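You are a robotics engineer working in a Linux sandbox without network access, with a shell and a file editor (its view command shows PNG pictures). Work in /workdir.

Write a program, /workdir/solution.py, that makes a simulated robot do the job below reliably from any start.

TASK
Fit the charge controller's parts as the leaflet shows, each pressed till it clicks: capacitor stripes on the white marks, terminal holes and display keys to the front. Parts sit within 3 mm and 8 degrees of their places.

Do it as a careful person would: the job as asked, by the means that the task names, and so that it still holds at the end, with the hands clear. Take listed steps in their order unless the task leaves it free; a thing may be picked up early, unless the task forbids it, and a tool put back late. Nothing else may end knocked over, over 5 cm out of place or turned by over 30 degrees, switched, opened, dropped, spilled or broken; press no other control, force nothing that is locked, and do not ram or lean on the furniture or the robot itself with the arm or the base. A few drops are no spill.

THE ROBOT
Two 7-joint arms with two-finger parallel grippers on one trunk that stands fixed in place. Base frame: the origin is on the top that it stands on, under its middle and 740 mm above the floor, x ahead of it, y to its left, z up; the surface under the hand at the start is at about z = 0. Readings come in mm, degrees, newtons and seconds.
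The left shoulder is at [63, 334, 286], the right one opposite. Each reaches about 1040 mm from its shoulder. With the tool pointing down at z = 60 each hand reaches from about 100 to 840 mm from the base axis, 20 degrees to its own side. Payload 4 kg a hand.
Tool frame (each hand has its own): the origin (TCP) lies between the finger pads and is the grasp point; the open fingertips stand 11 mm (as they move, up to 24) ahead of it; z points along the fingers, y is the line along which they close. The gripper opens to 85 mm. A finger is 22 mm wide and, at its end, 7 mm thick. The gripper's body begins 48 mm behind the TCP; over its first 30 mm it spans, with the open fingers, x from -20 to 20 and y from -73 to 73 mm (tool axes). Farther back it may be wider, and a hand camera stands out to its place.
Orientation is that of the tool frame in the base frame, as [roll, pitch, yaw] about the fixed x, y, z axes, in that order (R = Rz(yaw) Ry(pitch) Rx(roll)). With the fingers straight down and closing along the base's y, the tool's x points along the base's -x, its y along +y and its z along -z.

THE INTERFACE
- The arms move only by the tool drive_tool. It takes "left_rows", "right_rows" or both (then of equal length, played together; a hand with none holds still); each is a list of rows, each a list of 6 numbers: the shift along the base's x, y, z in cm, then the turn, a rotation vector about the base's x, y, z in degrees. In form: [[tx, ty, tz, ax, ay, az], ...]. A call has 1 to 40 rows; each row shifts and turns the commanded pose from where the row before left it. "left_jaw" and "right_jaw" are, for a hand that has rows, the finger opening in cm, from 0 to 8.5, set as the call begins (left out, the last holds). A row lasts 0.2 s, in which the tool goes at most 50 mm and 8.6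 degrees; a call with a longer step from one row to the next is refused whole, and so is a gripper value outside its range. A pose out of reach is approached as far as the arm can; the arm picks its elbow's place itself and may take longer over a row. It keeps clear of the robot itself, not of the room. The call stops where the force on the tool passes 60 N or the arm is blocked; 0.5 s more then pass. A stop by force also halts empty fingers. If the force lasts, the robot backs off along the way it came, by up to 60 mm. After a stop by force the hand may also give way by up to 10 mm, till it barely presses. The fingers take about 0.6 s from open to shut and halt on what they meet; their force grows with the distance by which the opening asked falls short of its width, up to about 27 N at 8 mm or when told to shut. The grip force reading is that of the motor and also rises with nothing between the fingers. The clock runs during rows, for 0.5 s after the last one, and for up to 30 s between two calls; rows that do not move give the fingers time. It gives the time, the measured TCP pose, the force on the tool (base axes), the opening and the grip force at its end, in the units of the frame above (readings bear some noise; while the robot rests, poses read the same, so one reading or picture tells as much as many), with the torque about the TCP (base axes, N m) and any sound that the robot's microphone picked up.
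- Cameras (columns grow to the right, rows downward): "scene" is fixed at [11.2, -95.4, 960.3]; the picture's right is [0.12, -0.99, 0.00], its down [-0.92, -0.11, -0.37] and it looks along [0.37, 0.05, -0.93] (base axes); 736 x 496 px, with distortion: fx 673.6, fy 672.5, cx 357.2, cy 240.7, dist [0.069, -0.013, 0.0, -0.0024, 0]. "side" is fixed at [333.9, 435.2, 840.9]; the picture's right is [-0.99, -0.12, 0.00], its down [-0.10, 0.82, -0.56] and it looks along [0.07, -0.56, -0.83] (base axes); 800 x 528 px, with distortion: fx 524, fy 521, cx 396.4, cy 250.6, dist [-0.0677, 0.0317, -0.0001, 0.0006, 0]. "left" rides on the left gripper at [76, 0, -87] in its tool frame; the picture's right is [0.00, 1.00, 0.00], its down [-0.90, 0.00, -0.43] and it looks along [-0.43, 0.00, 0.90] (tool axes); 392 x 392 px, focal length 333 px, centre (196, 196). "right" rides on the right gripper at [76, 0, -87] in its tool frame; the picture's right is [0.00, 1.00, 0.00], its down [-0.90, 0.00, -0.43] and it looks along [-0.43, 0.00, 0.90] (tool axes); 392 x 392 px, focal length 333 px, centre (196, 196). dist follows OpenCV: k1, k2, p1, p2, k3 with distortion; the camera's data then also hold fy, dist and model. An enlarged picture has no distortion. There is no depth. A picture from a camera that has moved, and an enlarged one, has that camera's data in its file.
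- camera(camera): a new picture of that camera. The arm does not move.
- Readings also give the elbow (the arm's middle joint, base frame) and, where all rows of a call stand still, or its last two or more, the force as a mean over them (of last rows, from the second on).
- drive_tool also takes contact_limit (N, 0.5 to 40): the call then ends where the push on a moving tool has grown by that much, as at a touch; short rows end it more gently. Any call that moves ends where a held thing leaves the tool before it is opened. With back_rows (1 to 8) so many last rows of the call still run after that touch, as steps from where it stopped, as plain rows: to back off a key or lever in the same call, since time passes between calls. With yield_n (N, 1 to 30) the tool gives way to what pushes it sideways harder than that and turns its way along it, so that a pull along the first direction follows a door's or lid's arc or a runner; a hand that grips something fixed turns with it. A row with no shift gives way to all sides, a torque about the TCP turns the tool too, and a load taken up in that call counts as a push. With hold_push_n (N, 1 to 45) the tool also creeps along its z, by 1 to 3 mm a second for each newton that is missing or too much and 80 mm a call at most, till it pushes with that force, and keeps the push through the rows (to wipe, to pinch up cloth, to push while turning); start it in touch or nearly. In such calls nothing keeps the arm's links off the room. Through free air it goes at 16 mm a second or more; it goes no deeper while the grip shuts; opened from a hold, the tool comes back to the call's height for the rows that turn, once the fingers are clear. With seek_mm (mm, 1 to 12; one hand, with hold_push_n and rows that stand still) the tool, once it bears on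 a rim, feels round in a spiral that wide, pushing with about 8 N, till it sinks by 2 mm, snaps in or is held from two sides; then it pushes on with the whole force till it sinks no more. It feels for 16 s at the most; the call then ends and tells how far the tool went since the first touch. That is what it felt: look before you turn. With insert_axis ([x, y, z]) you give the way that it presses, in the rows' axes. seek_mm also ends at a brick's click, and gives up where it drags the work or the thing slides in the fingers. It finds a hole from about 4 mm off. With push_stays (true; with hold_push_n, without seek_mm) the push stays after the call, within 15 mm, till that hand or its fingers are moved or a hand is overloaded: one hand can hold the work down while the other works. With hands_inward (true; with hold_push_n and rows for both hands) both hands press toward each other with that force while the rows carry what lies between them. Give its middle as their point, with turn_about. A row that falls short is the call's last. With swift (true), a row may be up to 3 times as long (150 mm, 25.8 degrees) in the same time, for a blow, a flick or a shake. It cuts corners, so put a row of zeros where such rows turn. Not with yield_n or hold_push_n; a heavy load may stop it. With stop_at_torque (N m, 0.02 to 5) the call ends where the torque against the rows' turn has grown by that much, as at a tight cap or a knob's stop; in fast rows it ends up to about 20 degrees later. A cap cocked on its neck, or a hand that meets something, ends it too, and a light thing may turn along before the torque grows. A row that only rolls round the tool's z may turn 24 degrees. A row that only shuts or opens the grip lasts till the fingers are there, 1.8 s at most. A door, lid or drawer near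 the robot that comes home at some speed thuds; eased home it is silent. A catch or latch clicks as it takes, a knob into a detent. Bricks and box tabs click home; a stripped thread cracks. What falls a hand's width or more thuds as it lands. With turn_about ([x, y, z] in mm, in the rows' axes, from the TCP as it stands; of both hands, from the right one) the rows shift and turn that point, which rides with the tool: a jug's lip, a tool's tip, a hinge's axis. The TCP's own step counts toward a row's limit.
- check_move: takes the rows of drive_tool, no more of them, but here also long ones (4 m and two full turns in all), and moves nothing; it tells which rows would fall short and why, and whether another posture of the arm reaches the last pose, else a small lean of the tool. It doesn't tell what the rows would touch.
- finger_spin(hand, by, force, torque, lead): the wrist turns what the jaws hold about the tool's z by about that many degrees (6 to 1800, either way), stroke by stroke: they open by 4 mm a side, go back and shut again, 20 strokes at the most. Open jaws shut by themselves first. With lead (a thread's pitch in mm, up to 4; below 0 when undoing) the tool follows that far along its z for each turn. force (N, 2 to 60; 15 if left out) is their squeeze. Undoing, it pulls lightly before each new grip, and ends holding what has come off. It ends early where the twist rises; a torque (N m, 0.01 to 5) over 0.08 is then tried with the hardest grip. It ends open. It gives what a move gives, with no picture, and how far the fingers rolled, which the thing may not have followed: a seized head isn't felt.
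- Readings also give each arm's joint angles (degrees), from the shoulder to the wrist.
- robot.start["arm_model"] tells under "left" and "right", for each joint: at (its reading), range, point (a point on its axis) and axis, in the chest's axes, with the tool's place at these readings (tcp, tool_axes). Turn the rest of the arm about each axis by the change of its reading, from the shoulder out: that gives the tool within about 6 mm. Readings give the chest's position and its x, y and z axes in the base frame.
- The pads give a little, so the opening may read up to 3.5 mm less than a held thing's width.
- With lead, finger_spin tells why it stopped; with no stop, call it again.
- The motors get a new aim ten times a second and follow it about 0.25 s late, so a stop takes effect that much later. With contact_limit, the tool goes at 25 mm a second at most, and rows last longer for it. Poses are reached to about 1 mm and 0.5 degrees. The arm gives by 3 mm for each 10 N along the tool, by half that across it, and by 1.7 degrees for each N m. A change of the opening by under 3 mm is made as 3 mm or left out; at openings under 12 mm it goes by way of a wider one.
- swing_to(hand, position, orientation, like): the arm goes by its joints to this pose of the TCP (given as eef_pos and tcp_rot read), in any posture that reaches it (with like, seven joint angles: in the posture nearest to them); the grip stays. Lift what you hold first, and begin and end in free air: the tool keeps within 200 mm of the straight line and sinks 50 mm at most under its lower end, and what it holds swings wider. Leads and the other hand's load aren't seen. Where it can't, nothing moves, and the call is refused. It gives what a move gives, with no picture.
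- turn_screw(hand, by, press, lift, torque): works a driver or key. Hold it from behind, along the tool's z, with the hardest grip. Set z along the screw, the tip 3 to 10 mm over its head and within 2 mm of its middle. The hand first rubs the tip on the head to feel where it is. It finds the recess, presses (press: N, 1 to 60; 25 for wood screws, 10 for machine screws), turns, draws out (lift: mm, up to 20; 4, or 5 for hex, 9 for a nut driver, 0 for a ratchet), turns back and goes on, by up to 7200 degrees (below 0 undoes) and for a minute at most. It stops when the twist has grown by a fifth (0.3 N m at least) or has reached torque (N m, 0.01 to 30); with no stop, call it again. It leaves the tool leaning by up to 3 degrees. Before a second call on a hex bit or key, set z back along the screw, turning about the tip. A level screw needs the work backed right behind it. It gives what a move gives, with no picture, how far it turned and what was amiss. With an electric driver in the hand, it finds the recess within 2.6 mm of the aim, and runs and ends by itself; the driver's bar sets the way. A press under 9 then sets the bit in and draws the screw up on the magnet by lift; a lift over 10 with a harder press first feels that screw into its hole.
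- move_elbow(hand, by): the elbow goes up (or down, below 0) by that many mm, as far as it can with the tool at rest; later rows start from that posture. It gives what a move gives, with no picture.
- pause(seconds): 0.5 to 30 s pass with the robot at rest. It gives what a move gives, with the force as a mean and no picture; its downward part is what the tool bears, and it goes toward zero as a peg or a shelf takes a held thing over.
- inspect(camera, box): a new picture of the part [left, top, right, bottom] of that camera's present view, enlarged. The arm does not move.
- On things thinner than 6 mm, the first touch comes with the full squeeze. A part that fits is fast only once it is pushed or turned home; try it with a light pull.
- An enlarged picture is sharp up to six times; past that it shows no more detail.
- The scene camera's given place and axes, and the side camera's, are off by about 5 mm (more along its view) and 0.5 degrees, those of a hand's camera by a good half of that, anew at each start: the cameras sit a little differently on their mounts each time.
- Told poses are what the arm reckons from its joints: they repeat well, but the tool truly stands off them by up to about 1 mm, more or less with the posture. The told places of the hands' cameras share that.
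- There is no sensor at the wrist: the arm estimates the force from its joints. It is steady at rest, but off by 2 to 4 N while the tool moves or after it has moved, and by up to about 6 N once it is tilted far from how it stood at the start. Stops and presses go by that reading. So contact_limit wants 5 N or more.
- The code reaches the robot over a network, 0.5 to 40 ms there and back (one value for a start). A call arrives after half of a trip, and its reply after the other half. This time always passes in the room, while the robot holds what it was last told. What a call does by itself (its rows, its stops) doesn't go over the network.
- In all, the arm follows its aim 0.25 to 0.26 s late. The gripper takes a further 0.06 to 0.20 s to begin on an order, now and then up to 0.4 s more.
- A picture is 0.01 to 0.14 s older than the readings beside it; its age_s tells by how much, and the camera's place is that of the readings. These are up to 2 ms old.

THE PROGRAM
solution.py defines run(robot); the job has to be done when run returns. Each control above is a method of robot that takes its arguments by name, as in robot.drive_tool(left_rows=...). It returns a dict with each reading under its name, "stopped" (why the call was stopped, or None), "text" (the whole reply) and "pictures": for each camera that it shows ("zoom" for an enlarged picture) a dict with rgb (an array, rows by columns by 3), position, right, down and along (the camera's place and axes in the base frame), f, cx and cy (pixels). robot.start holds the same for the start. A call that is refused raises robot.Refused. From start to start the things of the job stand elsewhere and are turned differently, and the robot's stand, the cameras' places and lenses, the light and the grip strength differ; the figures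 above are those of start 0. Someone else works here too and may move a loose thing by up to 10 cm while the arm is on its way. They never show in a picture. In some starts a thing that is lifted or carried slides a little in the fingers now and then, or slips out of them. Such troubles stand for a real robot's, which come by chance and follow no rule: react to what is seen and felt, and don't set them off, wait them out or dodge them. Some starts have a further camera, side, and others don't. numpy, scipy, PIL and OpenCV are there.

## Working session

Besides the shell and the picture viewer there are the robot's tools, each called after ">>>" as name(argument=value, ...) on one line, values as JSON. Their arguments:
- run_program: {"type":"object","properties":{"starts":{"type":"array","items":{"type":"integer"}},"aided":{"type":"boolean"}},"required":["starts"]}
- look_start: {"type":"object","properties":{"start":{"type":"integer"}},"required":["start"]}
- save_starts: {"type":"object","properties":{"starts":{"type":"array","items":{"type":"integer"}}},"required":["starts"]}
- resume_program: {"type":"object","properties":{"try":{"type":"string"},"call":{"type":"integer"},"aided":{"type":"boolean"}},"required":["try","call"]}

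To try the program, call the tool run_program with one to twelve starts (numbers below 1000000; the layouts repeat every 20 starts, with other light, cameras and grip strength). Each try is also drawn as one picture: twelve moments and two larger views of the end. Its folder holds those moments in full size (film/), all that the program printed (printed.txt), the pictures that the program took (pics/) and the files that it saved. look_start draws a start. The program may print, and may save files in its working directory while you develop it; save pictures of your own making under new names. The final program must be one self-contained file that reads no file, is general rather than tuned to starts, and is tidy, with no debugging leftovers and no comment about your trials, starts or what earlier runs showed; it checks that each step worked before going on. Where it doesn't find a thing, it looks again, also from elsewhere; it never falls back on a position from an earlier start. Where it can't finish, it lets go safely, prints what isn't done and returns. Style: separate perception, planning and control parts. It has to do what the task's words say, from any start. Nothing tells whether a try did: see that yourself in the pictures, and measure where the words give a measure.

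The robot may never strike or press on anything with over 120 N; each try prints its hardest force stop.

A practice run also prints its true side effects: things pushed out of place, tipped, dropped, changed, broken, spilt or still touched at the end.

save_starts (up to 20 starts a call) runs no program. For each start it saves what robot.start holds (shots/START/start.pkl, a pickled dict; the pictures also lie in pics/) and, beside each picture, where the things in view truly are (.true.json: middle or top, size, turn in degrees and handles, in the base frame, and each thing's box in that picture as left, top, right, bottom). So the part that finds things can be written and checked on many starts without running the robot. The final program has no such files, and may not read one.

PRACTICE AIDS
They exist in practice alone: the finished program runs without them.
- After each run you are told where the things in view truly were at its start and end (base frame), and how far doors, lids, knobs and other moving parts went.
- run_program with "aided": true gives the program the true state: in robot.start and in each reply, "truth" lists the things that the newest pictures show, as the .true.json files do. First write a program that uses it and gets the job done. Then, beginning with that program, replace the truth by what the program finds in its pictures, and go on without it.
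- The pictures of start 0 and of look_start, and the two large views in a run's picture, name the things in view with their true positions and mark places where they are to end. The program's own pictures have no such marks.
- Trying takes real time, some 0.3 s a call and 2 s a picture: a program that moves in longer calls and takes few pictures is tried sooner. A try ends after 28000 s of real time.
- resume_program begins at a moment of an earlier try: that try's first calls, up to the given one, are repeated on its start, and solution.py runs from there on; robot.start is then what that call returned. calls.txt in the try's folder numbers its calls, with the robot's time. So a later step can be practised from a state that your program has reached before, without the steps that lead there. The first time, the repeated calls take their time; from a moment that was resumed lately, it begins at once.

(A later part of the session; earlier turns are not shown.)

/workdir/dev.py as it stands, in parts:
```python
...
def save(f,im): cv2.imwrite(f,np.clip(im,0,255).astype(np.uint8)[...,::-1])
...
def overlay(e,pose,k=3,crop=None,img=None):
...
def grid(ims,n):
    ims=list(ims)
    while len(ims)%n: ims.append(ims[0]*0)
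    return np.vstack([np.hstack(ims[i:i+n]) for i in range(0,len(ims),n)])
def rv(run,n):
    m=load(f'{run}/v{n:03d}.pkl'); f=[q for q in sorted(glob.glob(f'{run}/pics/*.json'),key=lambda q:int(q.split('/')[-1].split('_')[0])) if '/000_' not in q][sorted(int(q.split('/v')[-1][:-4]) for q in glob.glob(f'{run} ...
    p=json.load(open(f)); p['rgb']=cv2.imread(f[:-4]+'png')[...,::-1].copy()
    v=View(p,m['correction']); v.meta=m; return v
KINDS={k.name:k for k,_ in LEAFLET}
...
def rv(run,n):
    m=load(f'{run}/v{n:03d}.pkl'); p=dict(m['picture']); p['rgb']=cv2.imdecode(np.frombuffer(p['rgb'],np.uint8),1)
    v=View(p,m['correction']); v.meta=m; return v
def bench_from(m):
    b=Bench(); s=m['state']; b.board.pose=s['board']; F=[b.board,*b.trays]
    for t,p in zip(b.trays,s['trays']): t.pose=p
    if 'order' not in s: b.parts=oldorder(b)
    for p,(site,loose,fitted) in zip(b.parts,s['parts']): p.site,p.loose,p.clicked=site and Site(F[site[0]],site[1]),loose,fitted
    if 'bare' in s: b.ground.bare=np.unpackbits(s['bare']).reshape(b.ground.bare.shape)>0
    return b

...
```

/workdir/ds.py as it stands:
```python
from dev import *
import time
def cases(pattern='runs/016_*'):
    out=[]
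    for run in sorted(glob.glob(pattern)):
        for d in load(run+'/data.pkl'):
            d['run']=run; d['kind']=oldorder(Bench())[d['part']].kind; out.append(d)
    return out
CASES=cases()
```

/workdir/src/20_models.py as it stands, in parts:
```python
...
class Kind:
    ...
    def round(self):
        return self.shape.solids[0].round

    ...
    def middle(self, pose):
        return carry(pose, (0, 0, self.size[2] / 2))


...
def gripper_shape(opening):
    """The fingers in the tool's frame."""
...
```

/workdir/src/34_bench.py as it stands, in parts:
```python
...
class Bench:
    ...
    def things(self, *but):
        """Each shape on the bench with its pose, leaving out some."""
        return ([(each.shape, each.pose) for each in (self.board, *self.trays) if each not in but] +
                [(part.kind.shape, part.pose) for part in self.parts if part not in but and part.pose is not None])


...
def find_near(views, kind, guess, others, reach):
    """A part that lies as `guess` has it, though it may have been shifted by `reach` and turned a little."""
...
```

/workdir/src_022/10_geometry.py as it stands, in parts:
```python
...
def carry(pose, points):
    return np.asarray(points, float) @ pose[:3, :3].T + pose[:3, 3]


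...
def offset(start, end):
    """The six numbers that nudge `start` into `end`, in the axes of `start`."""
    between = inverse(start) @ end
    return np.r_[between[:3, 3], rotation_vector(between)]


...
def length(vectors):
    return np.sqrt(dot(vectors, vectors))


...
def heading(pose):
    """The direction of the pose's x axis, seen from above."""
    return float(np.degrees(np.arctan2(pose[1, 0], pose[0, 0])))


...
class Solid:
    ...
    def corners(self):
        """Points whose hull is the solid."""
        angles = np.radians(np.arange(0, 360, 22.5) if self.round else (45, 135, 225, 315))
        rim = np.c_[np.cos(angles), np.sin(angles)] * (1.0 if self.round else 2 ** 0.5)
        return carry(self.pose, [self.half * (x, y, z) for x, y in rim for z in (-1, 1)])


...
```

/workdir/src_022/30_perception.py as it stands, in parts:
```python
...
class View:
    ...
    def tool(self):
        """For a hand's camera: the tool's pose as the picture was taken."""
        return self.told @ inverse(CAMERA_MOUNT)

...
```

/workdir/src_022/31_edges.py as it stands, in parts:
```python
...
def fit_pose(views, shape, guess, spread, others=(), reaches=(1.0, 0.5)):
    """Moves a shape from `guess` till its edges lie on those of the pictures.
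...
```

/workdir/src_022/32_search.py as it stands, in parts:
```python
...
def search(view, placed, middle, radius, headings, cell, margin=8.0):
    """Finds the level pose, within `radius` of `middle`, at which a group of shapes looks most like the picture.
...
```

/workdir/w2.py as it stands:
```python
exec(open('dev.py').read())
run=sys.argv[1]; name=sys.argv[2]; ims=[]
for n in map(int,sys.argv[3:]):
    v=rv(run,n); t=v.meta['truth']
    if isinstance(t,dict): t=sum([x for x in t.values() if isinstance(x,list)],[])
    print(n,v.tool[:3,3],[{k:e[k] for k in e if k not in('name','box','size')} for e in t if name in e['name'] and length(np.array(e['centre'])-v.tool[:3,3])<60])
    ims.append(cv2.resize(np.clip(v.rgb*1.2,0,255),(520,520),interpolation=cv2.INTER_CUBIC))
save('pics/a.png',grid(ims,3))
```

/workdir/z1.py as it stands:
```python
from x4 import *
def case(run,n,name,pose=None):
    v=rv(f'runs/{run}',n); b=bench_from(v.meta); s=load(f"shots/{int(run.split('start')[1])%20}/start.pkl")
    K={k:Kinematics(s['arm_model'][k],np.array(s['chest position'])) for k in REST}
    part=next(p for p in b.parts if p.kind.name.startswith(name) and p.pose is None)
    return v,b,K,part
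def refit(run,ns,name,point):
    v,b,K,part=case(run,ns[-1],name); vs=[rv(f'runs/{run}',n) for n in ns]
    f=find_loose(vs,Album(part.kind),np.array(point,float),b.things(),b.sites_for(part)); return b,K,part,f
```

View /workdir/pics/a.png

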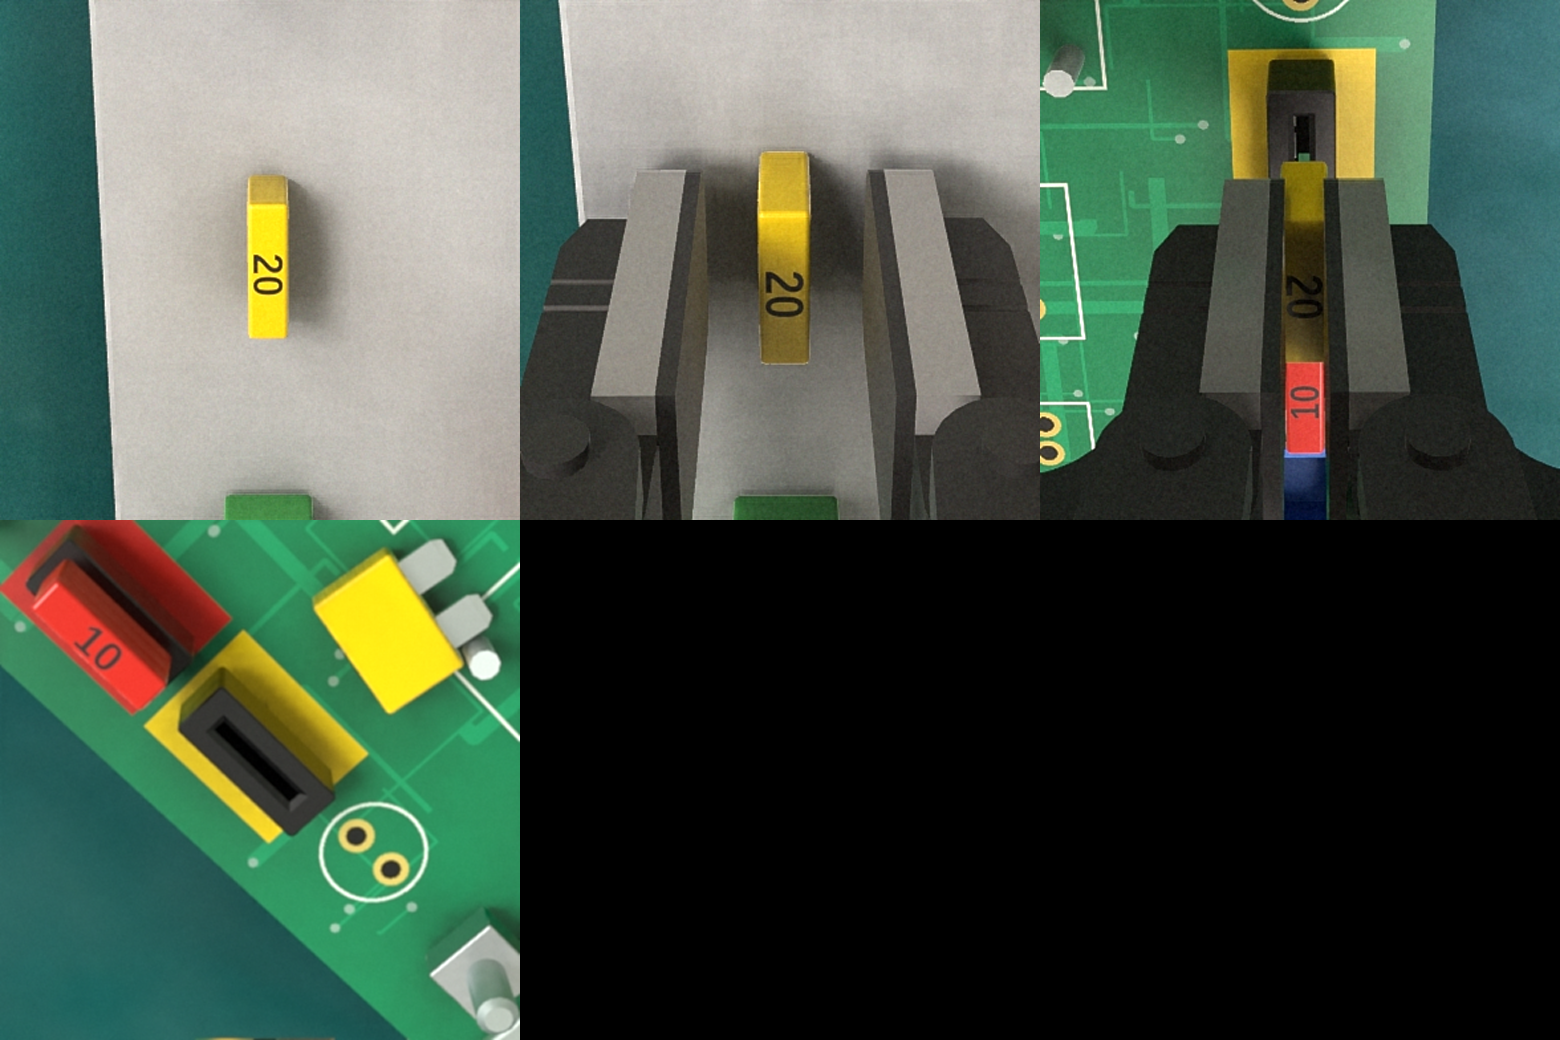

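```bash
cd /workdir; cat > r2.py <<'E'
import glob,re,sys,numpy as np,collections
num=lambda l:[float(x) for x in re.findall(r'-?\d+\.?\d*',l)]
D=collections.defaultdict(list)
for run in sorted(sum([glob.glob(f'runs/{r}_*') for r in sys.argv[1:]],[])):
    L=[l for l in open(run+'/log.txt') if not l.startswith('   #')]
    for i,l in enumerate(L):
        if l.startswith('====='):
            name=l[6:].strip(); seg=[]
            for m in L[i+1:]:
                if m.startswith('====='): break
                seg.append(m)
            k=[j for j,m in enumerate(seg) if m.startswith('plan')]
            seg=seg[:k[1]] if len(k)>1 else seg
            if any(m.startswith('INJECT') for m in seg): continue
            g=lambda p:[m for m in seg if m.startswith(p)]
            if not(g('at ') and g('touch')): continue
            at=num(g('at ')[0]); ab=num(g('above')[0]); h=num(g('hand')[0]); 
            hs=[num(m)[1] for m in seg if m.startswith(('push','rim'))] or [num(g('touch')[-1])[2]]
            D[name].append((ab[2]+at[2],at[0],h[2],hs[-1],len(g('touch')),run[5:],any('True' in m for m in g('push'))))
for n,r in D.items():
    a=np.array([x[:5] for x in r]); ok=np.abs(a[:,2])<0.5
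    print(f'{n[:12]:12} n={len(r)} dz mean {a[:,0].mean():.2f} sd {a[:,0].std():.2f} range {a[:,0].min():.2f} {a[:,0].max():.2f} | final h {np.median(a[ok,3]):.2f} sd {a[ok,3].std():.2f} corr {np.corrcoef(a[ok,0],a[ok,3])[0,1]:.2f} slope {np.polyfit(a[ok,0],a[ok,3],1)[0]:.2f}',[(x[5],round(x[0],1)) for x in r if abs(x[0])>1.5])
E
python3 r2.py 019 020 021 022 023 024
```

```text
Traceback (most recent call last):
  File "/workdir/r2.py", line 18, in <module>
    hs=[num(m)[1] for m in seg if m.startswith(('push','rim'))] or [num(g('touch')[-1])[2]]
        ~~~~~~^^^
IndexError: list index out of range
```

```bash
cd /workdir; sed -i "s/hs=\[num(m)\[1\] for m in seg if m.startswith(('push','rim'))\]/hs=[num(m)[1] for m in seg if m.startswith(('push','rim')) and len(num(m))>1]/" r2.py; python3 r2.py 019 020 021 022 023 024 | cut -c1-260
```

```text
red fuse     n=40 dz mean -0.95 sd 0.54 range -2.35 0.17 | final h -0.61 sd 1.32 corr 0.36 slope 1.02 [('019_start60', -1.9), ('019_start64', -1.7), ('019_start65', -2.4), ('019_start66', -1.8), ('020_start70', -2.2), ('020_start72', -1.5)]
yellow fuse  n=41 dz mean -0.49 sd 0.48 range -2.44 0.41 | final h -0.41 sd 1.31 corr -0.03 slope -0.07 [('024_start82', -2.4)]
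buzzer       n=42 dz mean -0.75 sd 0.74 range -2.37 0.43 | final h -0.31 sd 1.13 corr 0.49 slope 0.74 [('019_start58', -1.7), ('019_start59', -1.8), ('019_start60', -1.9), ('019_start64', -2.4), ('019_start65', -2.1), ('019_start67', -1.8), ('020_start70', -1.
display modu n=42 dz mean -0.38 sd 0.50 range -1.49 0.56 | final h 0.06 sd 0.94 corr -0.03 slope -0.06 []
green termin n=35 dz mean -0.01 sd 0.60 range -1.93 0.98 | final h 0.32 sd 0.49 corr 0.88 slope 0.70 [('024_start82', -1.9)]
grey termina n=40 dz mean -0.09 sd 0.53 range -1.29 0.92 | final h 0.39 sd 0.39 corr 0.74 slope 0.61 []
blue termina n=39 dz mean 0.17 sd 0.52 range -0.79 1.33 | final h 0.40 sd 0.53 corr 0.88 slope 0.89 []
menu knob    n=31 dz mean -0.54 sd 0.67 range -2.03 0.84 | final h -0.37 sd 1.06 corr 0.35 slope 0.55 [('019_start62', -1.6), ('019_start63', -1.7), ('019_start64', -1.8), ('020_start70', -2.0)]
relay        n=73 dz mean -0.18 sd 0.42 range -1.37 1.31 | final h 0.12 sd 0.44 corr 0.76 slope 0.79 []
ring choke   n=34 dz mean -0.52 sd 0.70 range -2.00 0.58 | final h 0.02 sd 0.80 corr 0.07 slope 0.08 [('019_start60', -1.6), ('019_start64', -1.7), ('019_start65', -2.0), ('020_start70', -1.7)]
heat sink    n=67 dz mean -0.30 sd 0.59 range -1.88 0.79 | final h -0.00 sd 0.41 corr 0.53 slope 0.38 [('019_start58', -1.8), ('019_start64', -1.7), ('019_start64', -1.9), ('019_start65', -1.8)]
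capacitor    n=108 dz mean -0.48 sd 0.48 range -2.28 0.70 | final h -0.20 sd 0.64 corr 0.48 slope 0.63 [('019_start60', -1.6), ('019_start64', -2.3), ('019_start65', -2.1), ('024_start102', -1.6)]
```

```bash
cd /workdir; cat > r2.py <<'E'
import glob,re,sys,numpy as np,collections
num=lambda l:[float(x) for x in re.findall(r'-?\d+\.?\d*',l)]
D=collections.defaultdict(list)
for run in sorted(sum([glob.glob(f'runs/{r}_*') for r in sys.argv[1:]],[])):
    L=[l for l in open(run+'/log.txt') if not l.startswith('   #')]
    for i,l in enumerate(L):
        if l.startswith('====='):
            name=l[6:].strip(); seg=[]
            for m in L[i+1:]:
                if m.startswith('====='): break
                seg.append(m)
            k=[j for j,m in enumerate(seg) if m.startswith('plan')]
            seg=seg[:k[1]] if len(k)>1 else seg
            if any(m.startswith('INJECT') for m in seg): continue
            g=lambda p:[m for m in seg if m.startswith(p)]
            if not(g('at ') and g('touch')): continue
            at=num(g('at ')[0]); ab=num(g('above')[0]); h=num(g('hand')[0])
            P=[m for m in g('push') if 'True' in m]
            if not P or abs(h[2])>0.5: continue
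            D[name].append((ab[2],at[2],h[2],num(P[0])[1],num(P[0])[0],len(g('touch')),int(run.split('start')[1])+1000*int(run[5:8])))
A=[]
for n,r in D.items():
    a=np.array(r); A.append(a-a.mean(0))
    print(f'{n[:12]:12} n={len(r)} above {a[:,0].mean():.2f} {a[:,0].std():.2f} at {a[:,1].mean():.2f} {a[:,1].std():.2f} final {a[:,3].mean():.2f} {a[:,3].std():.2f} without at {(a[:,3]-a[:,1]).mean():.2f} {(a[:,3]-a[:,1]).std():.2f} half {(a[:,3]-a[:,1]/2).std():.2f}')
A=np.concatenate(A); print(np.linalg.lstsq(A[:,[0,1,2,4]],A[:,3],rcond=None)[0])
E
python3 r2.py 019 020 021 022 023 024 | cut -c1-260; grep -n "0.3 \* len" src_0*/34* src/34* | cut -c1-100
```

```text
red fuse     n=29 above -0.10 0.11 at -0.84 0.50 final -0.53 0.42 without at 0.31 0.52 half 0.40
yellow fuse  n=18 above -0.04 0.06 at -0.64 0.26 final -0.63 0.39 without at 0.00 0.28 half 0.31
buzzer       n=36 above -0.22 0.06 at -0.54 0.75 final -0.19 0.58 without at 0.35 0.46 half 0.37
display modu n=32 above -0.53 0.34 at 0.07 0.32 final 0.01 0.37 without at -0.06 0.37 half 0.33
green termin n=31 above -0.02 0.08 at 0.04 0.64 final 0.30 0.49 without at 0.27 0.32 half 0.26
grey termina n=36 above -0.11 0.05 at 0.01 0.50 final 0.40 0.42 without at 0.38 0.32 half 0.28
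blue termina n=36 above -0.09 0.09 at 0.29 0.51 final 0.60 0.53 without at 0.32 0.24 half 0.33
menu knob    n=30 above -0.11 0.07 at -0.43 0.70 final -0.45 1.03 without at -0.02 1.01 half 0.96
relay        n=70 above -0.06 0.15 at -0.13 0.37 final 0.07 0.44 without at 0.21 0.33 half 0.34
ring choke   n=27 above -0.13 0.07 at -0.34 0.62 final 0.01 0.47 without at 0.35 0.42 half 0.32
heat sink    n=60 above -0.23 0.20 at -0.07 0.46 final 0.09 0.41 without at 0.17 0.36 half 0.31
capacitor    n=102 above -0.24 0.14 at -0.24 0.41 final -0.25 0.45 without at -0.01 0.35 half 0.35
[-0.09392163  0.61745632  0.74293621 -0.02738977]
src_017/34_bench.py:111:    spread = (3, 3, 0.3 * len(views) ** 2, 0.01, 0.01, swivel)
src_019/34_bench.py:120:    spread = (3, 3, 0.3 * len(views) ** 2, 0.01, 0.01, swivel)
src_020/34_bench.py:124:    spread = (3, 3, 0.3 * len(views) ** 2, 0.01, 0.01, swivel)
src_022/34_bench.py:124:    spread = (3, 3, 0.3 * len(views) ** 2, 0.01, 0.01, swivel)
src/34_bench.py:128:    spread = (3, 3, 0.3 * len(views) ** 2, 0.01, 0.01, swivel)
```

```bash
cd /workdir; cat dev.py; sed -n 1,30p x4.py | cut -c1-200; cat ed.py
```

```text
import glob,pickle,sys,json
exec(''.join(open(f).read() for f in sorted(glob.glob('/workdir/src/*.py'))))
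np.set_printoptions(precision=2,suppress=True,linewidth=170)
def load(f): return pickle.load(open(f,'rb'))
def save(f,im): cv2.imwrite(f,np.clip(im,0,255).astype(np.uint8)[...,::-1])
HE0={'left':nudge([-0.87,-2.83,1.94,-0.07,-0.05,-0.23]),'right':nudge([1.17,0.69,-5.08,-0.13,-0.16,0])}
def ortho(views,pose,xr,yr,z=0,s=8):
    X,Y=np.meshgrid(np.arange(xr[0]*s,xr[1]*s)/s,np.arange(yr[1]*s,yr[0]*s,-1)/s)
    P=carry(pose,np.stack([X,Y,0*X+z],-1)); out=np.zeros(X.shape+(3,),np.float32)
    for v in views:
        uv=v.project(P); m=v.inside(uv,-.5); out[m]=v.sample(uv)[m]
    return out
def overlay(e,pose,k=3,crop=None,img=None):
    v=e.view; im=cv2.resize(np.clip(v.rgb*1.25,0,255).astype(np.uint8),None,fx=k,fy=k,interpolation=cv2.INTER_CUBIC) if img is None else img
    if len(e.points):
      uv=(v.project(carry(pose,e.points))+.5)*k-.5; m=e.misses(pose); sc=v.focal[0]/np.linalg.norm(pose[:3,3]-v.eye)
      for p,w,x,d in zip(uv,e.weights,e.expected,m):
        if x<.03: continue
        c=(0,255,0) if w>.3*x and abs(d)<max(.35*sc,.8) else (255,0,255)
        cv2.circle(im,tuple(np.round(p*16).astype(int)),14,c,-1,cv2.LINE_AA,4)
    return im
def crop(im,v,P,r,k,out=300):
    c=(v.project(P)+.5)*k; rr=int(r*k*v.focal[0]/np.linalg.norm(P-v.eye))
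    return cv2.resize(cv2.getRectSubPix(im,(2*rr,2*rr),tuple(c)),(out,out),interpolation=cv2.INTER_AREA)
def mosaic(fs,he):
    ps=[load(f) for f in sorted(fs)]; n=max(int(f[-5]) for f in fs)+1
    p=dict(ps[0]); p['rgb']=np.vstack([np.hstack([q['rgb'] for q in ps[i:i+n]]) for i in range(0,len(ps),n)]); return View(p,he)
def grid(ims,n):
    ims=list(ims)
    while len(ims)%n: ims.append(ims[0]*0)
    return np.vstack([np.hstack(ims[i:i+n]) for i in range(0,len(ims),n)])
def rv(run,n):
    m=load(f'{run}/v{n:03d}.pkl'); f=[q for q in sorted(glob.glob(f'{run}/pics/*.json'),key=lambda q:int(q.split('/')[-1].split('_')[0])) if '/000_' not in q][sorted(int(q.split('/v')[-1][:-4]) for q in glob.glob(f'{run}/v*.pkl')).index(n)]
    p=json.load(open(f)); p['rgb']=cv2.imread(f[:-4]+'png')[...,::-1].copy()
    v=View(p,m['correction']); v.meta=m; return v
KINDS={k.name:k for k,_ in LEAFLET}
def wrist_angle(pose):
    x, y, _, _ = Rotation.from_matrix(pose[:3, :3]).as_quat()
    return 315 + wrapped(2 * np.degrees(np.arctan2(y, x)) - 315)

def rv(run,n):
    m=load(f'{run}/v{n:03d}.pkl'); p=dict(m['picture']); p['rgb']=cv2.imdecode(np.frombuffer(p['rgb'],np.uint8),1)
    v=View(p,m['correction']); v.meta=m; return v
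def bench_from(m):
    b=Bench(); s=m['state']; b.board.pose=s['board']; F=[b.board,*b.trays]
    for t,p in zip(b.trays,s['trays']): t.pose=p
    if 'order' not in s: b.parts=oldorder(b)
    for p,(site,loose,fitted) in zip(b.parts,s['parts']): p.site,p.loose,p.clicked=site and Site(F[site[0]],site[1]),loose,fitted
    if 'bare' in s: b.ground.bare=np.unpackbits(s['bare']).reshape(b.ground.bare.shape)>0
    return b

def oldorder(b): return sorted(b.parts,key=lambda p:(b.trays.index(p.slot.fixture),-p.slot.place[1,3],p.slot.place[0,3]))
def note(*a): pass
from dev import *
import time
from multiprocessing import Pool
from ds import CASES
POSES=load('poses016.pkl')
def world(i):
    d=CASES[i]; v=rv(d['run'],d['close'][0]); b=bench_from(v.meta); s=load(f"shots/{int(d['run'][-2:])%20}/start.pkl")
    K={k:Kinematics(s['arm_model'][k],np.array(s['chest position'])) for k in REST}
    part=b.parts[d['part']]; part.site,part.loose=None,POSES[i]
    b.parts=[next(p for p in b.parts if p.kind is k and tuple(p.seat.place[:3,3])==pl) for k,pl in LEAFLET]
    for p in b.parts:
        if p is part: part.loose=Relief(b,part).rested(part.kind.shape,part.loose); return b,K,part
        p.site=p.seat
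def pitch(t): return np.degrees(np.arctan2(t[2,0],-t[2,2]))
def chain(b,K,part):
    out=f"{part.kind.name[:6]} t{lean(part.pose):.0f} z{part.kind.middle(part.pose)[2]:.0f}:"; t=time.time()
    for step in range(7):
        P=Planner(b,part,K); plan=P.next_move(); st=plan and plan.site; fx=st and st.fixture
        if plan is None: out+=' NONE'; break
        s=max(P.strain(plan.side,part.pose@plan.grasp.tool),P.strain(plan.side,plan.goal@inverse(plan.grasp.held)))
        out+=f" {pitch(part.pose@plan.grasp.tool):.0f}>{pitch(plan.goal@inverse(plan.grasp.held)):.0f}"+('B' if fx is b.board else 'S' if fx else 'T')+('!' if s>12 else '')
        if fx is b.board: break
        if fx: part.site=st
        else: part.lose(part.kind.middle(plan.goal)); part.site,part.loose=None,shift(*part.kind.middle(plan.goal)[:2])@toppled(part.kind,plan.goal)
    else: out+=' LOOP'
    return out+f' {time.time()-t:.0f}s'
def one(i):
    if POSES[i] is None: return None
    return f'{i} '+chain(*world(i))
if __name__=='__main__':
def sub(f,a,b):
    f='src/'+f.removesuffix('.py')+'.py' if not f.startswith(('dbg','dev')) else f
    s=open(f).read(); assert a in s,(f,a); open(f,'w').write(s.replace(a,b))
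def cut(f,a,b,new):
    f='src/'+f.removesuffix('.py')+'.py' if not f.startswith(('dbg','dev')) else f
    s=open(f).read(); i=s.index(a); j=s.index(b,i) if b else len(s); open(f,'w').write(s[:i]+new+s[j:])
```

```bash
cd /workdir; export OMP_NUM_THREADS=1 OPENBLAS_NUM_THREADS=1; cat > r3.py <<'E'
from dev import *
import re
from multiprocessing import Pool
num=lambda l:[float(x) for x in re.findall(r'-?\d+\.?\d*',l)]
def one(run):
    L=open(run+'/log.txt').read().split('\n'); out=[]; idx=-1
    for i,l in enumerate(L):
        if l.startswith('====='):
            idx+=1; seg=[]
            for m in L[i+1:]:
                if m.startswith('=====') or (m.startswith('plan') and any(q.startswith('plan') for q in seg)): break
                seg.append(m)
            ns=[int(re.search(r'#(\d+)',seg[j-1]).group(1)) for j,m in enumerate(seg) if m.startswith(('above','at '))]
            P=[m for m in seg if m.startswith('push') and 'True' in m]; h=[num(m) for m in seg if m.startswith('hand')]
            if len(ns)!=2 or idx>15: continue
            vs=[rv(run,n) for n in ns]; b=bench_from(vs[0].meta); part=b.parts[idx]; kind=part.kind
            if part.pose is not None: continue
            oth=lambda v:b.things()+[(gripper_shape(v.meta['opening']),v.tool)]
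            f=find_near(vs[:1],kind,part.slot.pose,oth(vs[0]),6); sw=0.5 if kind.round else 3
            d=[offset(f.pose,fit_pose(vs,kind.shape,f.pose,(3,3,s,.01,.01,sw),oth(vs[1])).pose)[2] for s in (1.2,.5,.3,.2,.12)]
            ok=P and h and abs(h[0][2])<.5
            at=num(next(m for m in seg if m.startswith('at ')))[2]
            out.append((idx,*d,num(P[0])[1]-at if ok else np.nan))
    return out
with Pool(2) as p: R=np.array(sum(p.map(one,sorted(glob.glob('runs/02[234]_*'))),[]))
for i in range(16):
    a=R[R[:,0]==i]; ok=np.isfinite(a[:,-1])
    print(i,len(a),'sd',a[:,1:6].std(0),'max',np.abs(a[:,1:6]).max(0),'final sd',[round((a[ok,-1]+a[ok,k]).std(),2) for k in range(1,6)],round(a[ok,-1].std(),2))
E
time python3 r3.py
```

```text
0 36 sd [0.32 0.26 0.16 0.08 0.05] max [1.2  0.96 0.44 0.35 0.24] final sd [np.float64(0.29), np.float64(0.23), np.float64(0.29), np.float64(0.26), np.float64(0.24)] 0.22
1 36 sd [0.53 0.3  0.15 0.08 0.03] max [2.31 0.85 0.39 0.2  0.07] final sd [np.float64(0.33), np.float64(0.27), np.float64(0.21), np.float64(0.19), np.float64(0.18)] 0.18
2 35 sd [0.59 0.46 0.29 0.16 0.07] max [1.64 1.25 0.71 0.37 0.17] final sd [np.float64(0.59), np.float64(0.48), np.float64(0.38), np.float64(0.34), np.float64(0.33)] 0.33
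3 32 sd [0.29 0.28 0.27 0.24 0.19] max [0.92 0.9  0.84 0.75 0.52] final sd [np.float64(0.39), np.float64(0.39), np.float64(0.38), np.float64(0.36), np.float64(0.33)] 0.32
4 32 sd [0.63 0.52 0.35 0.19 0.07] max [2.07 1.63 0.95 0.43 0.13] final sd [np.float64(0.48), np.float64(0.36), np.float64(0.24), np.float64(0.25), np.float64(0.3)] 0.31
5 32 sd [0.53 0.36 0.21 0.1  0.04] max [1.14 0.91 0.56 0.24 0.09] final sd [np.float64(0.4), np.float64(0.29), np.float64(0.21), np.float64(0.21), np.float64(0.24)] 0.26
6 32 sd [0.51 0.42 0.3  0.17 0.07] max [1.34 1.09 0.75 0.41 0.18] final sd [np.float64(0.5), np.float64(0.42), np.float64(0.33), np.float64(0.25), np.float64(0.21)] 0.21
7 31 sd [0.51 0.43 0.35 0.26 0.13] max [1.   0.83 0.7  0.5  0.25] final sd [np.float64(1.19), np.float64(1.16), np.float64(1.12), np.float64(1.07), np.float64(1.04)] 1.02
8 31 sd [0.32 0.26 0.19 0.12 0.05] max [0.63 0.55 0.45 0.31 0.15] final sd [np.float64(0.31), np.float64(0.28), np.float64(0.25), np.float64(0.24), np.float64(0.25)] 0.24
9 31 sd [0.37 0.3  0.21 0.12 0.04] max [1.13 0.92 0.63 0.4  0.1 ] final sd [np.float64(0.45), np.float64(0.39), np.float64(0.3), np.float64(0.25), np.float64(0.21)] 0.21
10 31 sd [0.49 0.37 0.24 0.13 0.06] max [1.14 0.87 0.56 0.34 0.17] final sd [np.float64(0.49), np.float64(0.4), np.float64(0.3), np.float64(0.24), np.float64(0.21)] 0.21
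11 30 sd [0.36 0.33 0.3  0.24 0.14] max [0.93 0.88 0.77 0.61 0.29] final sd [np.float64(0.39), np.float64(0.38), np.float64(0.35), np.float64(0.31), np.float64(0.26)] 0.23
12 31 sd [0.37 0.35 0.31 0.25 0.15] max [0.85 0.8  0.71 0.58 0.33] final sd [np.float64(0.28), np.float64(0.27), np.float64(0.25), np.float64(0.22), np.float64(0.18)] 0.21
13 31 sd [0.36 0.3  0.22 0.14 0.06] max [1.32 1.07 0.71 0.45 0.17] final sd [np.float64(0.56), np.float64(0.52), np.float64(0.47), np.float64(0.43), np.float64(0.41)] 0.39
14 31 sd [0.41 0.35 0.27 0.2  0.1 ] max [1.11 0.96 0.7  0.51 0.25] final sd [np.float64(0.39), np.float64(0.36), np.float64(0.32), np.float64(0.28), np.float64(0.24)] 0.23
15 31 sd [0.31 0.28 0.24 0.18 0.1 ] max [0.72 0.65 0.54 0.44 0.25] final sd [np.float64(0.39), np.float64(0.38), np.float64(0.35), np.float64(0.32), np.float64(0.27)] 0.25
real	0m53.534s
user	1m39.248s
sys	0m1.767s
```

```bash
cd /workdir; grep -v "^   #\|CUR\|^close\|^fixture\|^rim\|^hand\|^push" runs/024_start105/log.txt | tail -n 130 | grep -n "" | grep -v "sighting" | head -40 | cut -c1-140; grep -B1 "^at .* 0\.[0-3]" runs/024_start105/log.txt | grep -o "#[0-9]*" | tr '\n' ' '
```

```text
1:INJECT capacitor [372.05 -79.62 125.19]
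2:TROUBLE it slipped out of the fingers
4:loose [ 475.23 -121.81    8.76] 90.90 82.04 0.57 1.00 0.56 0.48 0.10
5:plan None left 5.00 9.76 18.00 29.83 [173.02 136.37   9.05]
6:above [-0.11 -0.43 -0.59 -0.48 -0.07  0.01] 0.42
7:at [-1.39 -0.44  0.95  0.39  0.05 -0.01] 0.23
8:TROUBLE it is not between the fingers
10:loose [ 475.24 -121.58    8.83] 90.85 81.62 0.56 1.00 0.57 0.48 0.10
11:plan None left 5.00 8.92 18.00 29.88 [172.93 136.48   9.05]
12:above [-0.12 -0.47 -0.18 -0.78 -0.09  0.01] 0.43
13:at [-1.72 -0.17  0.99  0.23  0.03 -0.  ] 0.22
14:TROUBLE it is not between the fingers
16:loose [ 475.29 -121.58    8.82] 90.59 83.02 0.52 1.00 0.57 0.48 0.10
17:plan None left 5.00 8.03 18.00 29.91 [173.37 136.4    9.05]
18:above [-0.08 -0.58 -0.33 -1.15 -0.12  0.01] 0.43
19:at [-1.23 -0.05  0.75  0.33  0.03 -0.  ] 0.24
20:TROUBLE it is not between the fingers
22:loose [ 475.21 -121.74    8.62] 89.91 89.40 0.59 1.00 0.58 0.46 0.10
23:plan None left 0.00 5.70 17.98 29.91 [172.93 136.23   9.05]
24:above [ 0.03 -0.52 -0.39 -0.62 -0.06 -0.  ] 0.48
25:at [-1.81 -0.18  0.91  0.24  0.02  0.  ] 0.24
26:TROUBLE it is not between the fingers
28:loose [ 475.21 -121.85    8.59] 90.37 85.26 0.57 0.99 0.57 0.47 0.10
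29:plan None left 0.00 6.46 17.99 29.89 [173.03 136.37   9.05]
30:above [-0.05 -0.66 -0.54 -0.82 -0.09  0.01] 0.45
31:at [-1.3  -0.02  0.64  0.47  0.05 -0.  ] 0.20
32:TROUBLE it is not between the fingers
34:loose [ 475.24 -121.87    8.8 ] 90.51 82.76 0.54 1.00 0.56 0.48 0.10
35:plan None left 5.00 7.75 17.99 29.92 [172.98 136.42   9.05]
36:above [-0.09 -0.65 -0.14 -0.54 -0.05  0.  ] 0.43
37:at [-2.02 -0.17  1.3   0.4   0.04 -0.  ] 0.23
38:TROUBLE it is not between the fingers
40:loose [ 475.26 -121.76    8.82] 90.44 84.30 0.51 1.00 0.56 0.48 0.10
41:plan None left 5.00 8.24 17.99 29.89 [172.69 136.46   9.05]
42:above [-0.09 -0.61 -0.48 -0.33 -0.04  0.  ] 0.44
43:at [-1.18 -0.12  0.7   0.17  0.02 -0.  ] 0.24
44:TROUBLE it is not between the fingers
46:loose [ 475.07 -121.83    8.76] 90.45 84.59 0.55 1.00 0.56 0.48 0.10
47:plan None left 5.00 8.58 17.99 29.88 [173.01 136.38   9.05]
48:above [-0.04 -0.42 -0.26  0.06  0.01 -0.  ] 0.44
#59 #127 #150 #182 #201 #220 #241 #263 #283 #305 #325 #346 #367 #386 #418 #480 #511 #542 #572 #603 #634 #665 #696 #726 #757 #787 #818 #849 #879 #910 #941 #972 #1008 #1031 
```

```bash
cd /workdir; export OMP_NUM_THREADS=1 OPENBLAS_NUM_THREADS=1; python3 w2.py runs/024_start105 capacitor 475 477 480 | cut -c1-250; sed -n '/#47[0-7] /p' runs/024_start105/log.txt | cut -c1-100
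```

```text
   #470 968.5 r [364.4, -232.0, 172.8] [174.6, -1.9, 44.8] F[2.4, -2.1, 2.1] op 85.0/0.0 E-305.9 SWI
   #471 974.4 r [299.7, -350.1, 220.3] [-179.9, -0.2, -89.9] F[1.8, -1.6, 0.4] op 85.0/0.0 E-337.1 S
   #472 975.9 l [299.6, 319.2, 340.7] [-179.9, 0.0, -89.9] F[0.0, 0.1, -0.7] op 85.0/0.1 E347.9   
   #473 978.0 l [387.5, 86.9, 341.7] [-170.0, 6.7, -134.7] F[1.2, 0.4, -2.8] op 85.0/0.2 E306.9 SWIN
   #474 980.5 l [476.9, -142.1, 344.1] [-164.1, 17.7, -178.3] F[1.3, -0.6, -0.3] op 85.0/0.0 E187.9 
   #475 982.2 l [466.2, -122.2, 125.3] [180.0, 5.0, 178.5] F[-0.5, 0.3, -0.5] op 85.0/0.0 E96.9 SWIN
   #476 984.1 l [466.4, -121.9, 124.9] [180.0, 5.0, 178.5] F[-0.4, -0.2, -0.3] op 30.0/0.0 E97.0 {'l
   #477 inspect left aim-cam [-0.4  -0.13 -0.08 -0.03  0.05  0.04] bias [ 0.33  0.69 -0.34]Traceback (most recent call last):
  File "/workdir/w2.py", line 4, in <module>
    v=rv(run,n); t=v.meta['truth']
  File "<string>", line 42, in rv
  File "<string>", line 4, in load
FileNotFoundError: [Errno 2] No such file or directory: 'runs/024_start105/v475.pkl'
```

View /workdir/pics/a.png

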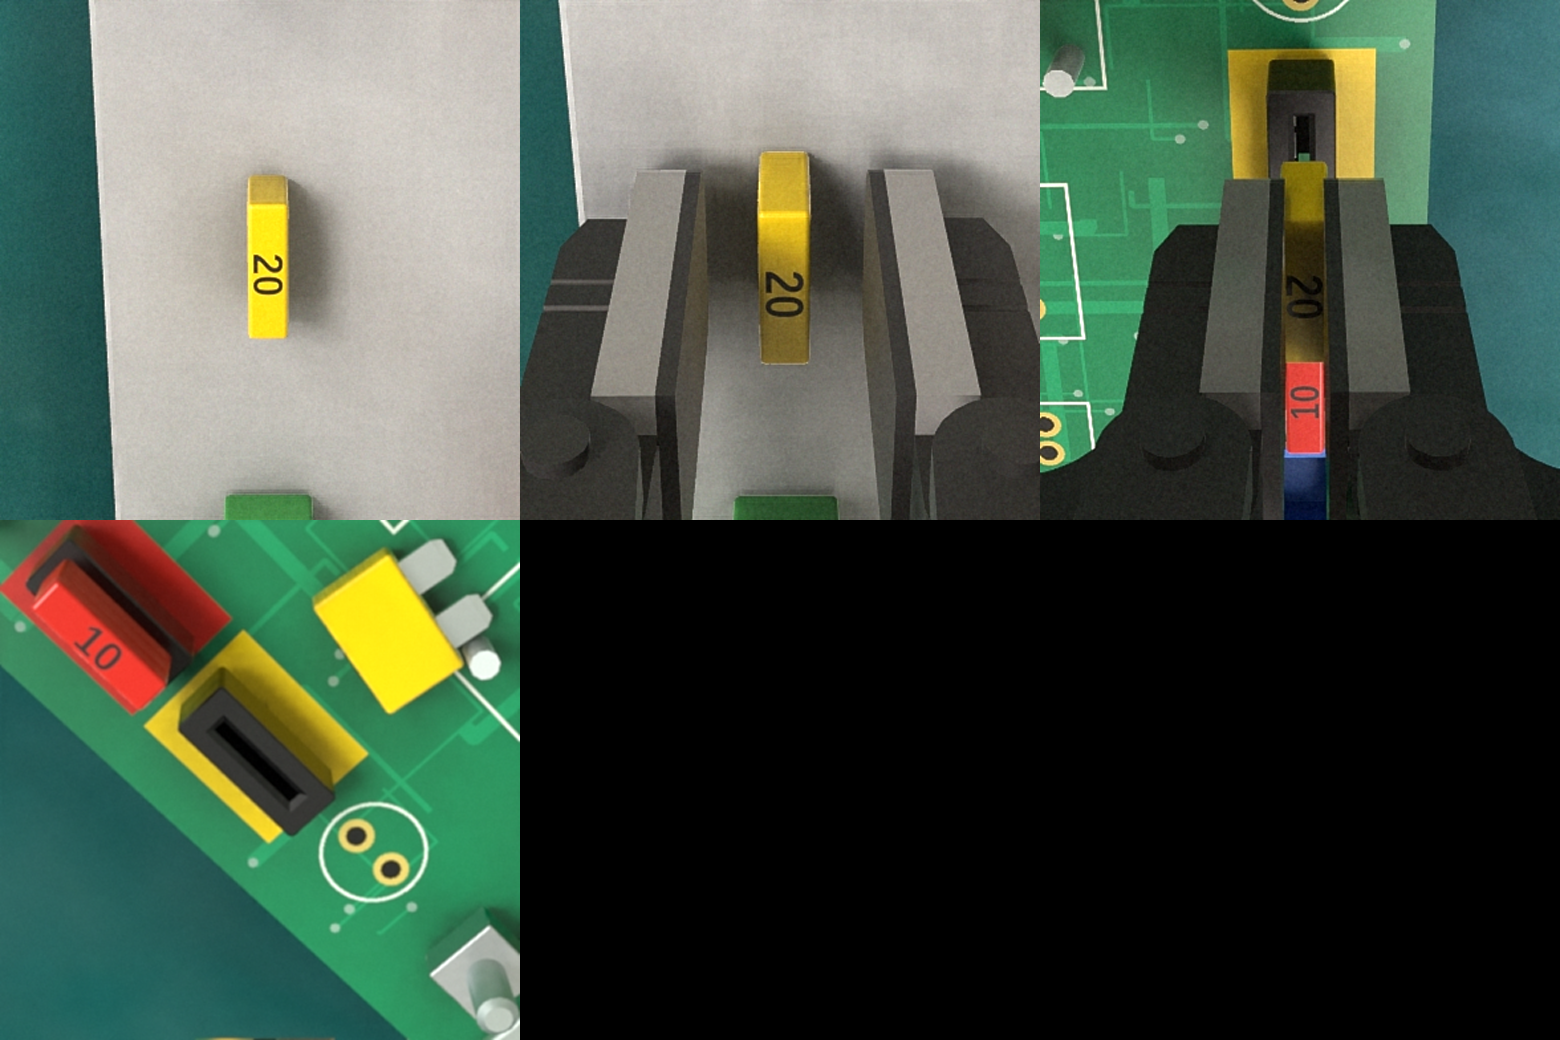

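```bash
cd /workdir; export OMP_NUM_THREADS=1 OPENBLAS_NUM_THREADS=1; ls runs/024_start105/v4[5-8]*.pkl | tr '\n' ' '; cat > r4.py <<'E'
from z1 import *
run='024_start105'
ns=sorted(int(f[-7:-4]) for f in glob.glob(f'runs/{run}/v4[5-7]?.pkl'))
ns=[n for n in ns if n<477][-4:]
b,K,part,f=refit(run,ns,'capacitor',(475,-122,9)); print(f[0],part.kind.middle(f[1]))
ims=[]
for n in (ns[0],477,480):
    v=rv('runs/'+run,n); t=v.meta['truth']
    if isinstance(t,dict): t=sum([x for x in t.values() if isinstance(x,list)],[])
    print([{k:e[k] for k in e if k not in('name','box','size')} for e in t if 'capac' in e['name'] and e['centre'][0]>440])
    fit=find_near([v],part.kind,f[1],b.things()+[(gripper_shape(v.meta['opening']),v.tool)],1.6); print(fit.support)
    ims.append(cv2.resize(overlay(fit.outlines[0],fit.pose,2),(520,520),interpolation=cv2.INTER_AREA))
save('pics/a.png',grid(ims,3))
E
python3 r4.py
```

```text
runs/024_start105/v452.pkl runs/024_start105/v454.pkl runs/024_start105/v458.pkl runs/024_start105/v460.pkl runs/024_start105/v462.pkl runs/024_start105/v465.pkl runs/024_start105/v467.pkl runs/024_start105/v469.pkl runs/024_start105/v477.pkl runs/024_start105/v480.pkl runs/024_start105/v484.pkl runs/024_start105/v486.pkl runs/024_start105/v489.pkl 0.8511768213278057 [ 475.23 -121.81    8.76]
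[{'centre': [472.0, -122.0, 9.0], 'yaw': 88.0, 'tilt': 90, 'foot_top_z': [-1.0, 19.0]}]
0.639072204120412
[{'centre': [472.0, -122.0, 9.0], 'yaw': 88.0, 'tilt': 90, 'foot_top_z': [-1.0, 19.0]}]
0.42888328566992795
[{'centre': [472.0, -122.0, 9.0], 'yaw': 88.0, 'tilt': 90, 'foot_top_z': [-1.0, 19.0]}]
0.24379098263175825
```

View /workdir/pics/a.png

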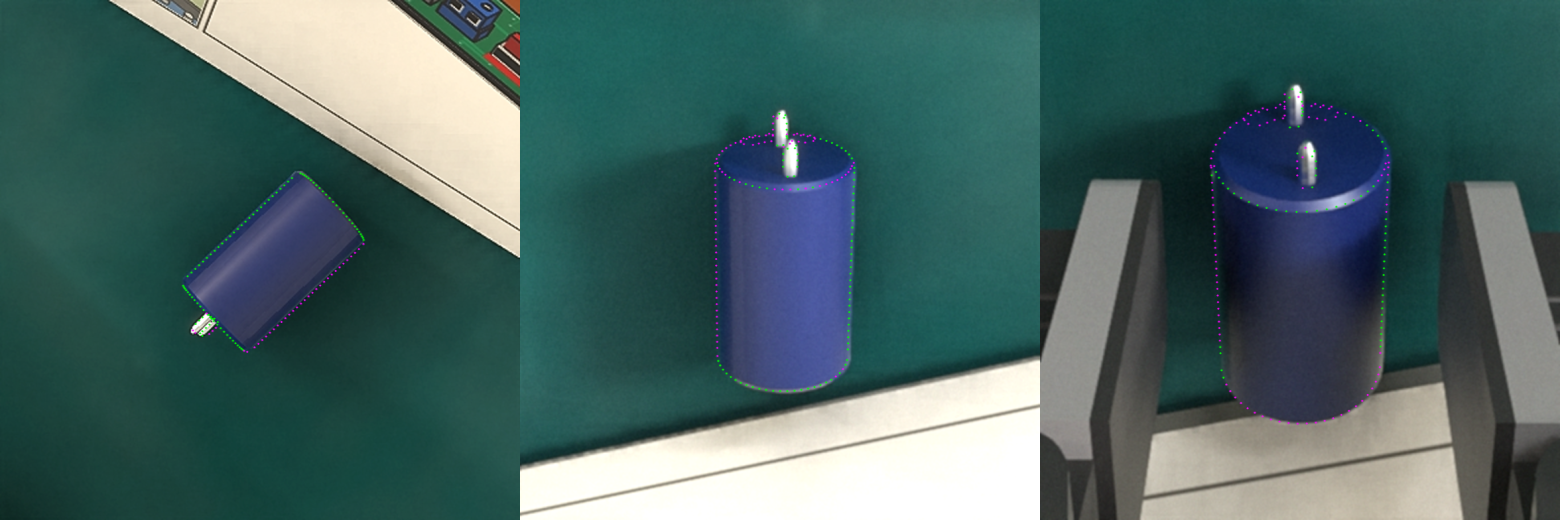

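```bash
cd /workdir; cat runs/02[0-4]_*/log.txt | grep "^above" | awk '{print $NF}' | sort -n | awk '$1<0.6' | tr '\n' ' '; echo; echo; for f in runs/02[0-4]_*/log.txt; do grep "^above\|^at " $f | awk '/^above/{a=$NF} /^at/{if($NF<0.5) printf "%s/%s ",$NF,a}'; done; echo; cat runs/02[0-4]_*/log.txt | grep "^hand" | awk '{print $NF}' | sort -n | awk '$1<0.45' | tr '\n' ' '; echo; cat runs/02[2-4]_*/log.txt | grep TROUBLE | sort | uniq -c
```

```text
0.02 0.41 0.42 0.42 0.43 0.43 0.43 0.43 0.44 0.44 0.44 0.44 0.44 0.45 0.46 0.46 0.46 0.47 0.47 0.47 0.48 0.49 0.49 0.51 0.52 0.52 0.56 0.57 0.58 

0.36/0.42 0.00/0.92 0.29/0.49 0.17/0.77 0.13/0.91 0.03/0.96 0.00/0.87 0.37/0.68 0.00/0.98 0.41/0.49 0.05/0.98 0.00/0.68 0.42/0.94 0.00/0.96 0.02/0.99 0.01/0.98 0.23/0.42 0.22/0.43 0.24/0.43 0.24/0.48 0.20/0.45 0.23/0.43 0.24/0.44 0.31/0.44 0.25/0.47 0.26/0.47 0.23/0.44 0.28/0.44 0.28/0.46 0.25/0.41 0.24/0.43 0.25/0.46 0.35/0.44 0.49/0.79 
0.10 0.20 0.29 0.29 0.30 0.34 0.34 0.35 0.35 0.35 0.35 0.36 0.38 0.39 0.39 0.39 0.40 0.40 0.41 0.41 0.41 0.42 0.43 0.43 0.43 0.43 0.44 0.44 0.44 
      8 TROUBLE it does not go in
      3 TROUBLE it does not stand in its seat
      4 TROUBLE it has turned in the fingers
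     28 TROUBLE it is not between the fingers
      1 TROUBLE it is not in its place
    167 TROUBLE it slipped out of the fingers
      3 TROUBLE the arm finds no way there
     44 TROUBLE the arm was stopped on its way
     32 TROUBLE the arm was stopped on its way up
     37 TROUBLE the fingers did not get hold of it
     24 TROUBLE the fingers met something
      6 TROUBLE there is no way to take it up
```

```bash
cd /workdir; cat > r5.py <<'E'
from dev import *
import re
# for each failed entry: believed held pose vs truth at each in-hand picture
for run in sorted(sum([glob.glob(f'runs/{r}_*') for r in sys.argv[1:]],[])):
    L=open(run+'/log.txt').read().split('\n'); seg=[]
    for i,l in enumerate(L):
        if l.startswith('====='): name=l[6:]
        if l.startswith('plan'): seg=[]; plan=l[:42]
        if l.startswith('CUR'): seg.append(i)
        if l.startswith(('TROUBLE it does not go in','TROUBLE it has turned')) and name!='buzzer':
            print(run[5:],name,plan,l[8:])
            for j in (seg[0],seg[-1])[:len(seg)]:
                n=int(re.search(r'#(\d+)',L[j+1]).group(1)); v=rv(run,n); t=v.meta['truth']; P=v.tool@v.meta['held']; k=KINDS[name]
                if isinstance(t,dict): t=sum([x for x in t.values() if isinstance(x,list)],[])
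                c=carry(P,(0,0,(k.shape.corners[:,2].min()+k.shape.corners[:,2].max())/2))
                print('   ',n,c,round(heading(P)),L[j+2][:50],[(e['centre'],e['yaw'],e['tilt']) for e in t if name in e['name'] and length(np.array(e['centre'])-c)<12],next((m[:22] for m in L[j:j+8] if m.startswith('touch')),''))
E
python3 r5.py 022 023 024
```

```text
022_start79 menu knob plan board right 0.00 0.02 16.60 28.60 [ 2 it has turned in the fingers
    210 [ 296.06 -142.47   66.62] -90 hand [ 0.   -0.    0.02  0.    0.   -0.  ] 0.10 [] 
023_start102 yellow fuse plan left tray left 60.00 25.91 19.00 31.1 it has turned in the fingers
    205 [338.38 191.56  30.88] 71 hand [-0.   -0.   -2.08  0.    0.   -0.  ] 0.30 [([339.0, 191.0, 30.0], 68.0, 6)] 
023_start93 capacitor plan left tray left 30.00 59.53 18.05 30.1 it does not go in
    896 [268.78 105.1   39.7 ] -82 hand [  0.     0.01   4.58   0.    -0.   -10.  ] 0 [([266.0, 104.0, 39.0], -94.0, 2)] touch [ 0.16  0.21  9.
    945 [266.67 105.96  33.95] -82 hand [-0.   -0.    0.01  0.   -0.    0.  ] 0.35 [([265.0, 104.0, 27.0], -87.0, 10)] touch [ 0.16  0.23 10.
024_start102 heat sink plan board left 60.00 30.00 24.10 36.14 [3 it does not go in
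    838 [378.78 -86.13  68.89] 90 hand [-0.03 -0.   -0.18  0.   -0.04  0.01] 0.95 [([378.0, -85.0, 69.0], 90.0, 180)] touch [-0.03 -0.23 18.
    887 [379.3  -85.49  63.24] 90 hand [ 0.   -0.    0.01  0.   -0.01  0.01] 0.97 [([378.0, -84.0, 64.0], 90.0, 180)] touch [-0.75 -2.17 18.
024_start103 capacitor plan board right 5.00 4.99 17.97 29.85 [37 it does not go in
    799 [378.78 -43.83  56.71] -90 hand [  0.    -0.01   0.15   0.02   0.   -11.5 ] 0 [([378.0, -43.0, 57.0], -90.0, 0)] touch [-0.28  0.18  3.
    848 [376.57 -44.46  52.78] -90 hand [ 0.    0.    0.01 -0.    0.   -0.  ] 0.42 [([376.0, -44.0, 53.0], -79.0, 1)] touch [-2.4   1.15  4.
024_start103 capacitor plan left tray left 60.00 29.82 18.21 30.4 it does not go in
    980 [352.41 265.15  38.12] -99 hand [-0.    0.    0.36 -0.   -0.   18.5 ] 0.74 [([351.0, 265.0, 38.0], -96.0, 1)] touch [-0.6   0.43  4.
    1029 [350.89 265.18  35.45] -99 hand [-0.    0.    0.01 -0.   -0.01 -0.  ] 0.77 [([350.0, 265.0, 35.0], -111.0, 1)] touch [-0.64  2.57  4.
024_start110 capacitor plan board left 30.00 59.62 18.00 29.81 [3 it does not go in
    749 [376.87  18.31  57.59] -90 hand [-0.02 -0.01 -0.81  0.02 -0.03 -0.  ] 0.60 [([376.0, 18.0, 56.0], -69.0, 1)] touch [ 0.13 -0.07  4.
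    798 [377.22  18.58  51.25] -90 hand [-0.   -0.    0.02  0.    0.   -0.  ] 0.45 [([377.0, 18.0, 50.0], -69.0, 3)] touch [ 1.37 -2.05  4.
024_start82 yellow fuse plan right tray right 60.00 31.76 19.00 31 it has turned in the fingers
    199 [ 348.95 -310.61   30.78] -73 hand [ 0.    0.   -0.45 -0.    0.    0.  ] 0.29 [([349.0, -311.0, 30.0], 105.0, 3)] 
024_start82 yellow fuse plan right tray right 65.00 23.02 19.00 31 it has turned in the fingers
    356 [ 349.57 -310.28   30.93] 107 hand [-0.    0.   -1.61 -0.    0.   -0.  ] 0.29 [([352.0, -311.0, 31.0], -74.0, 5)] 
```

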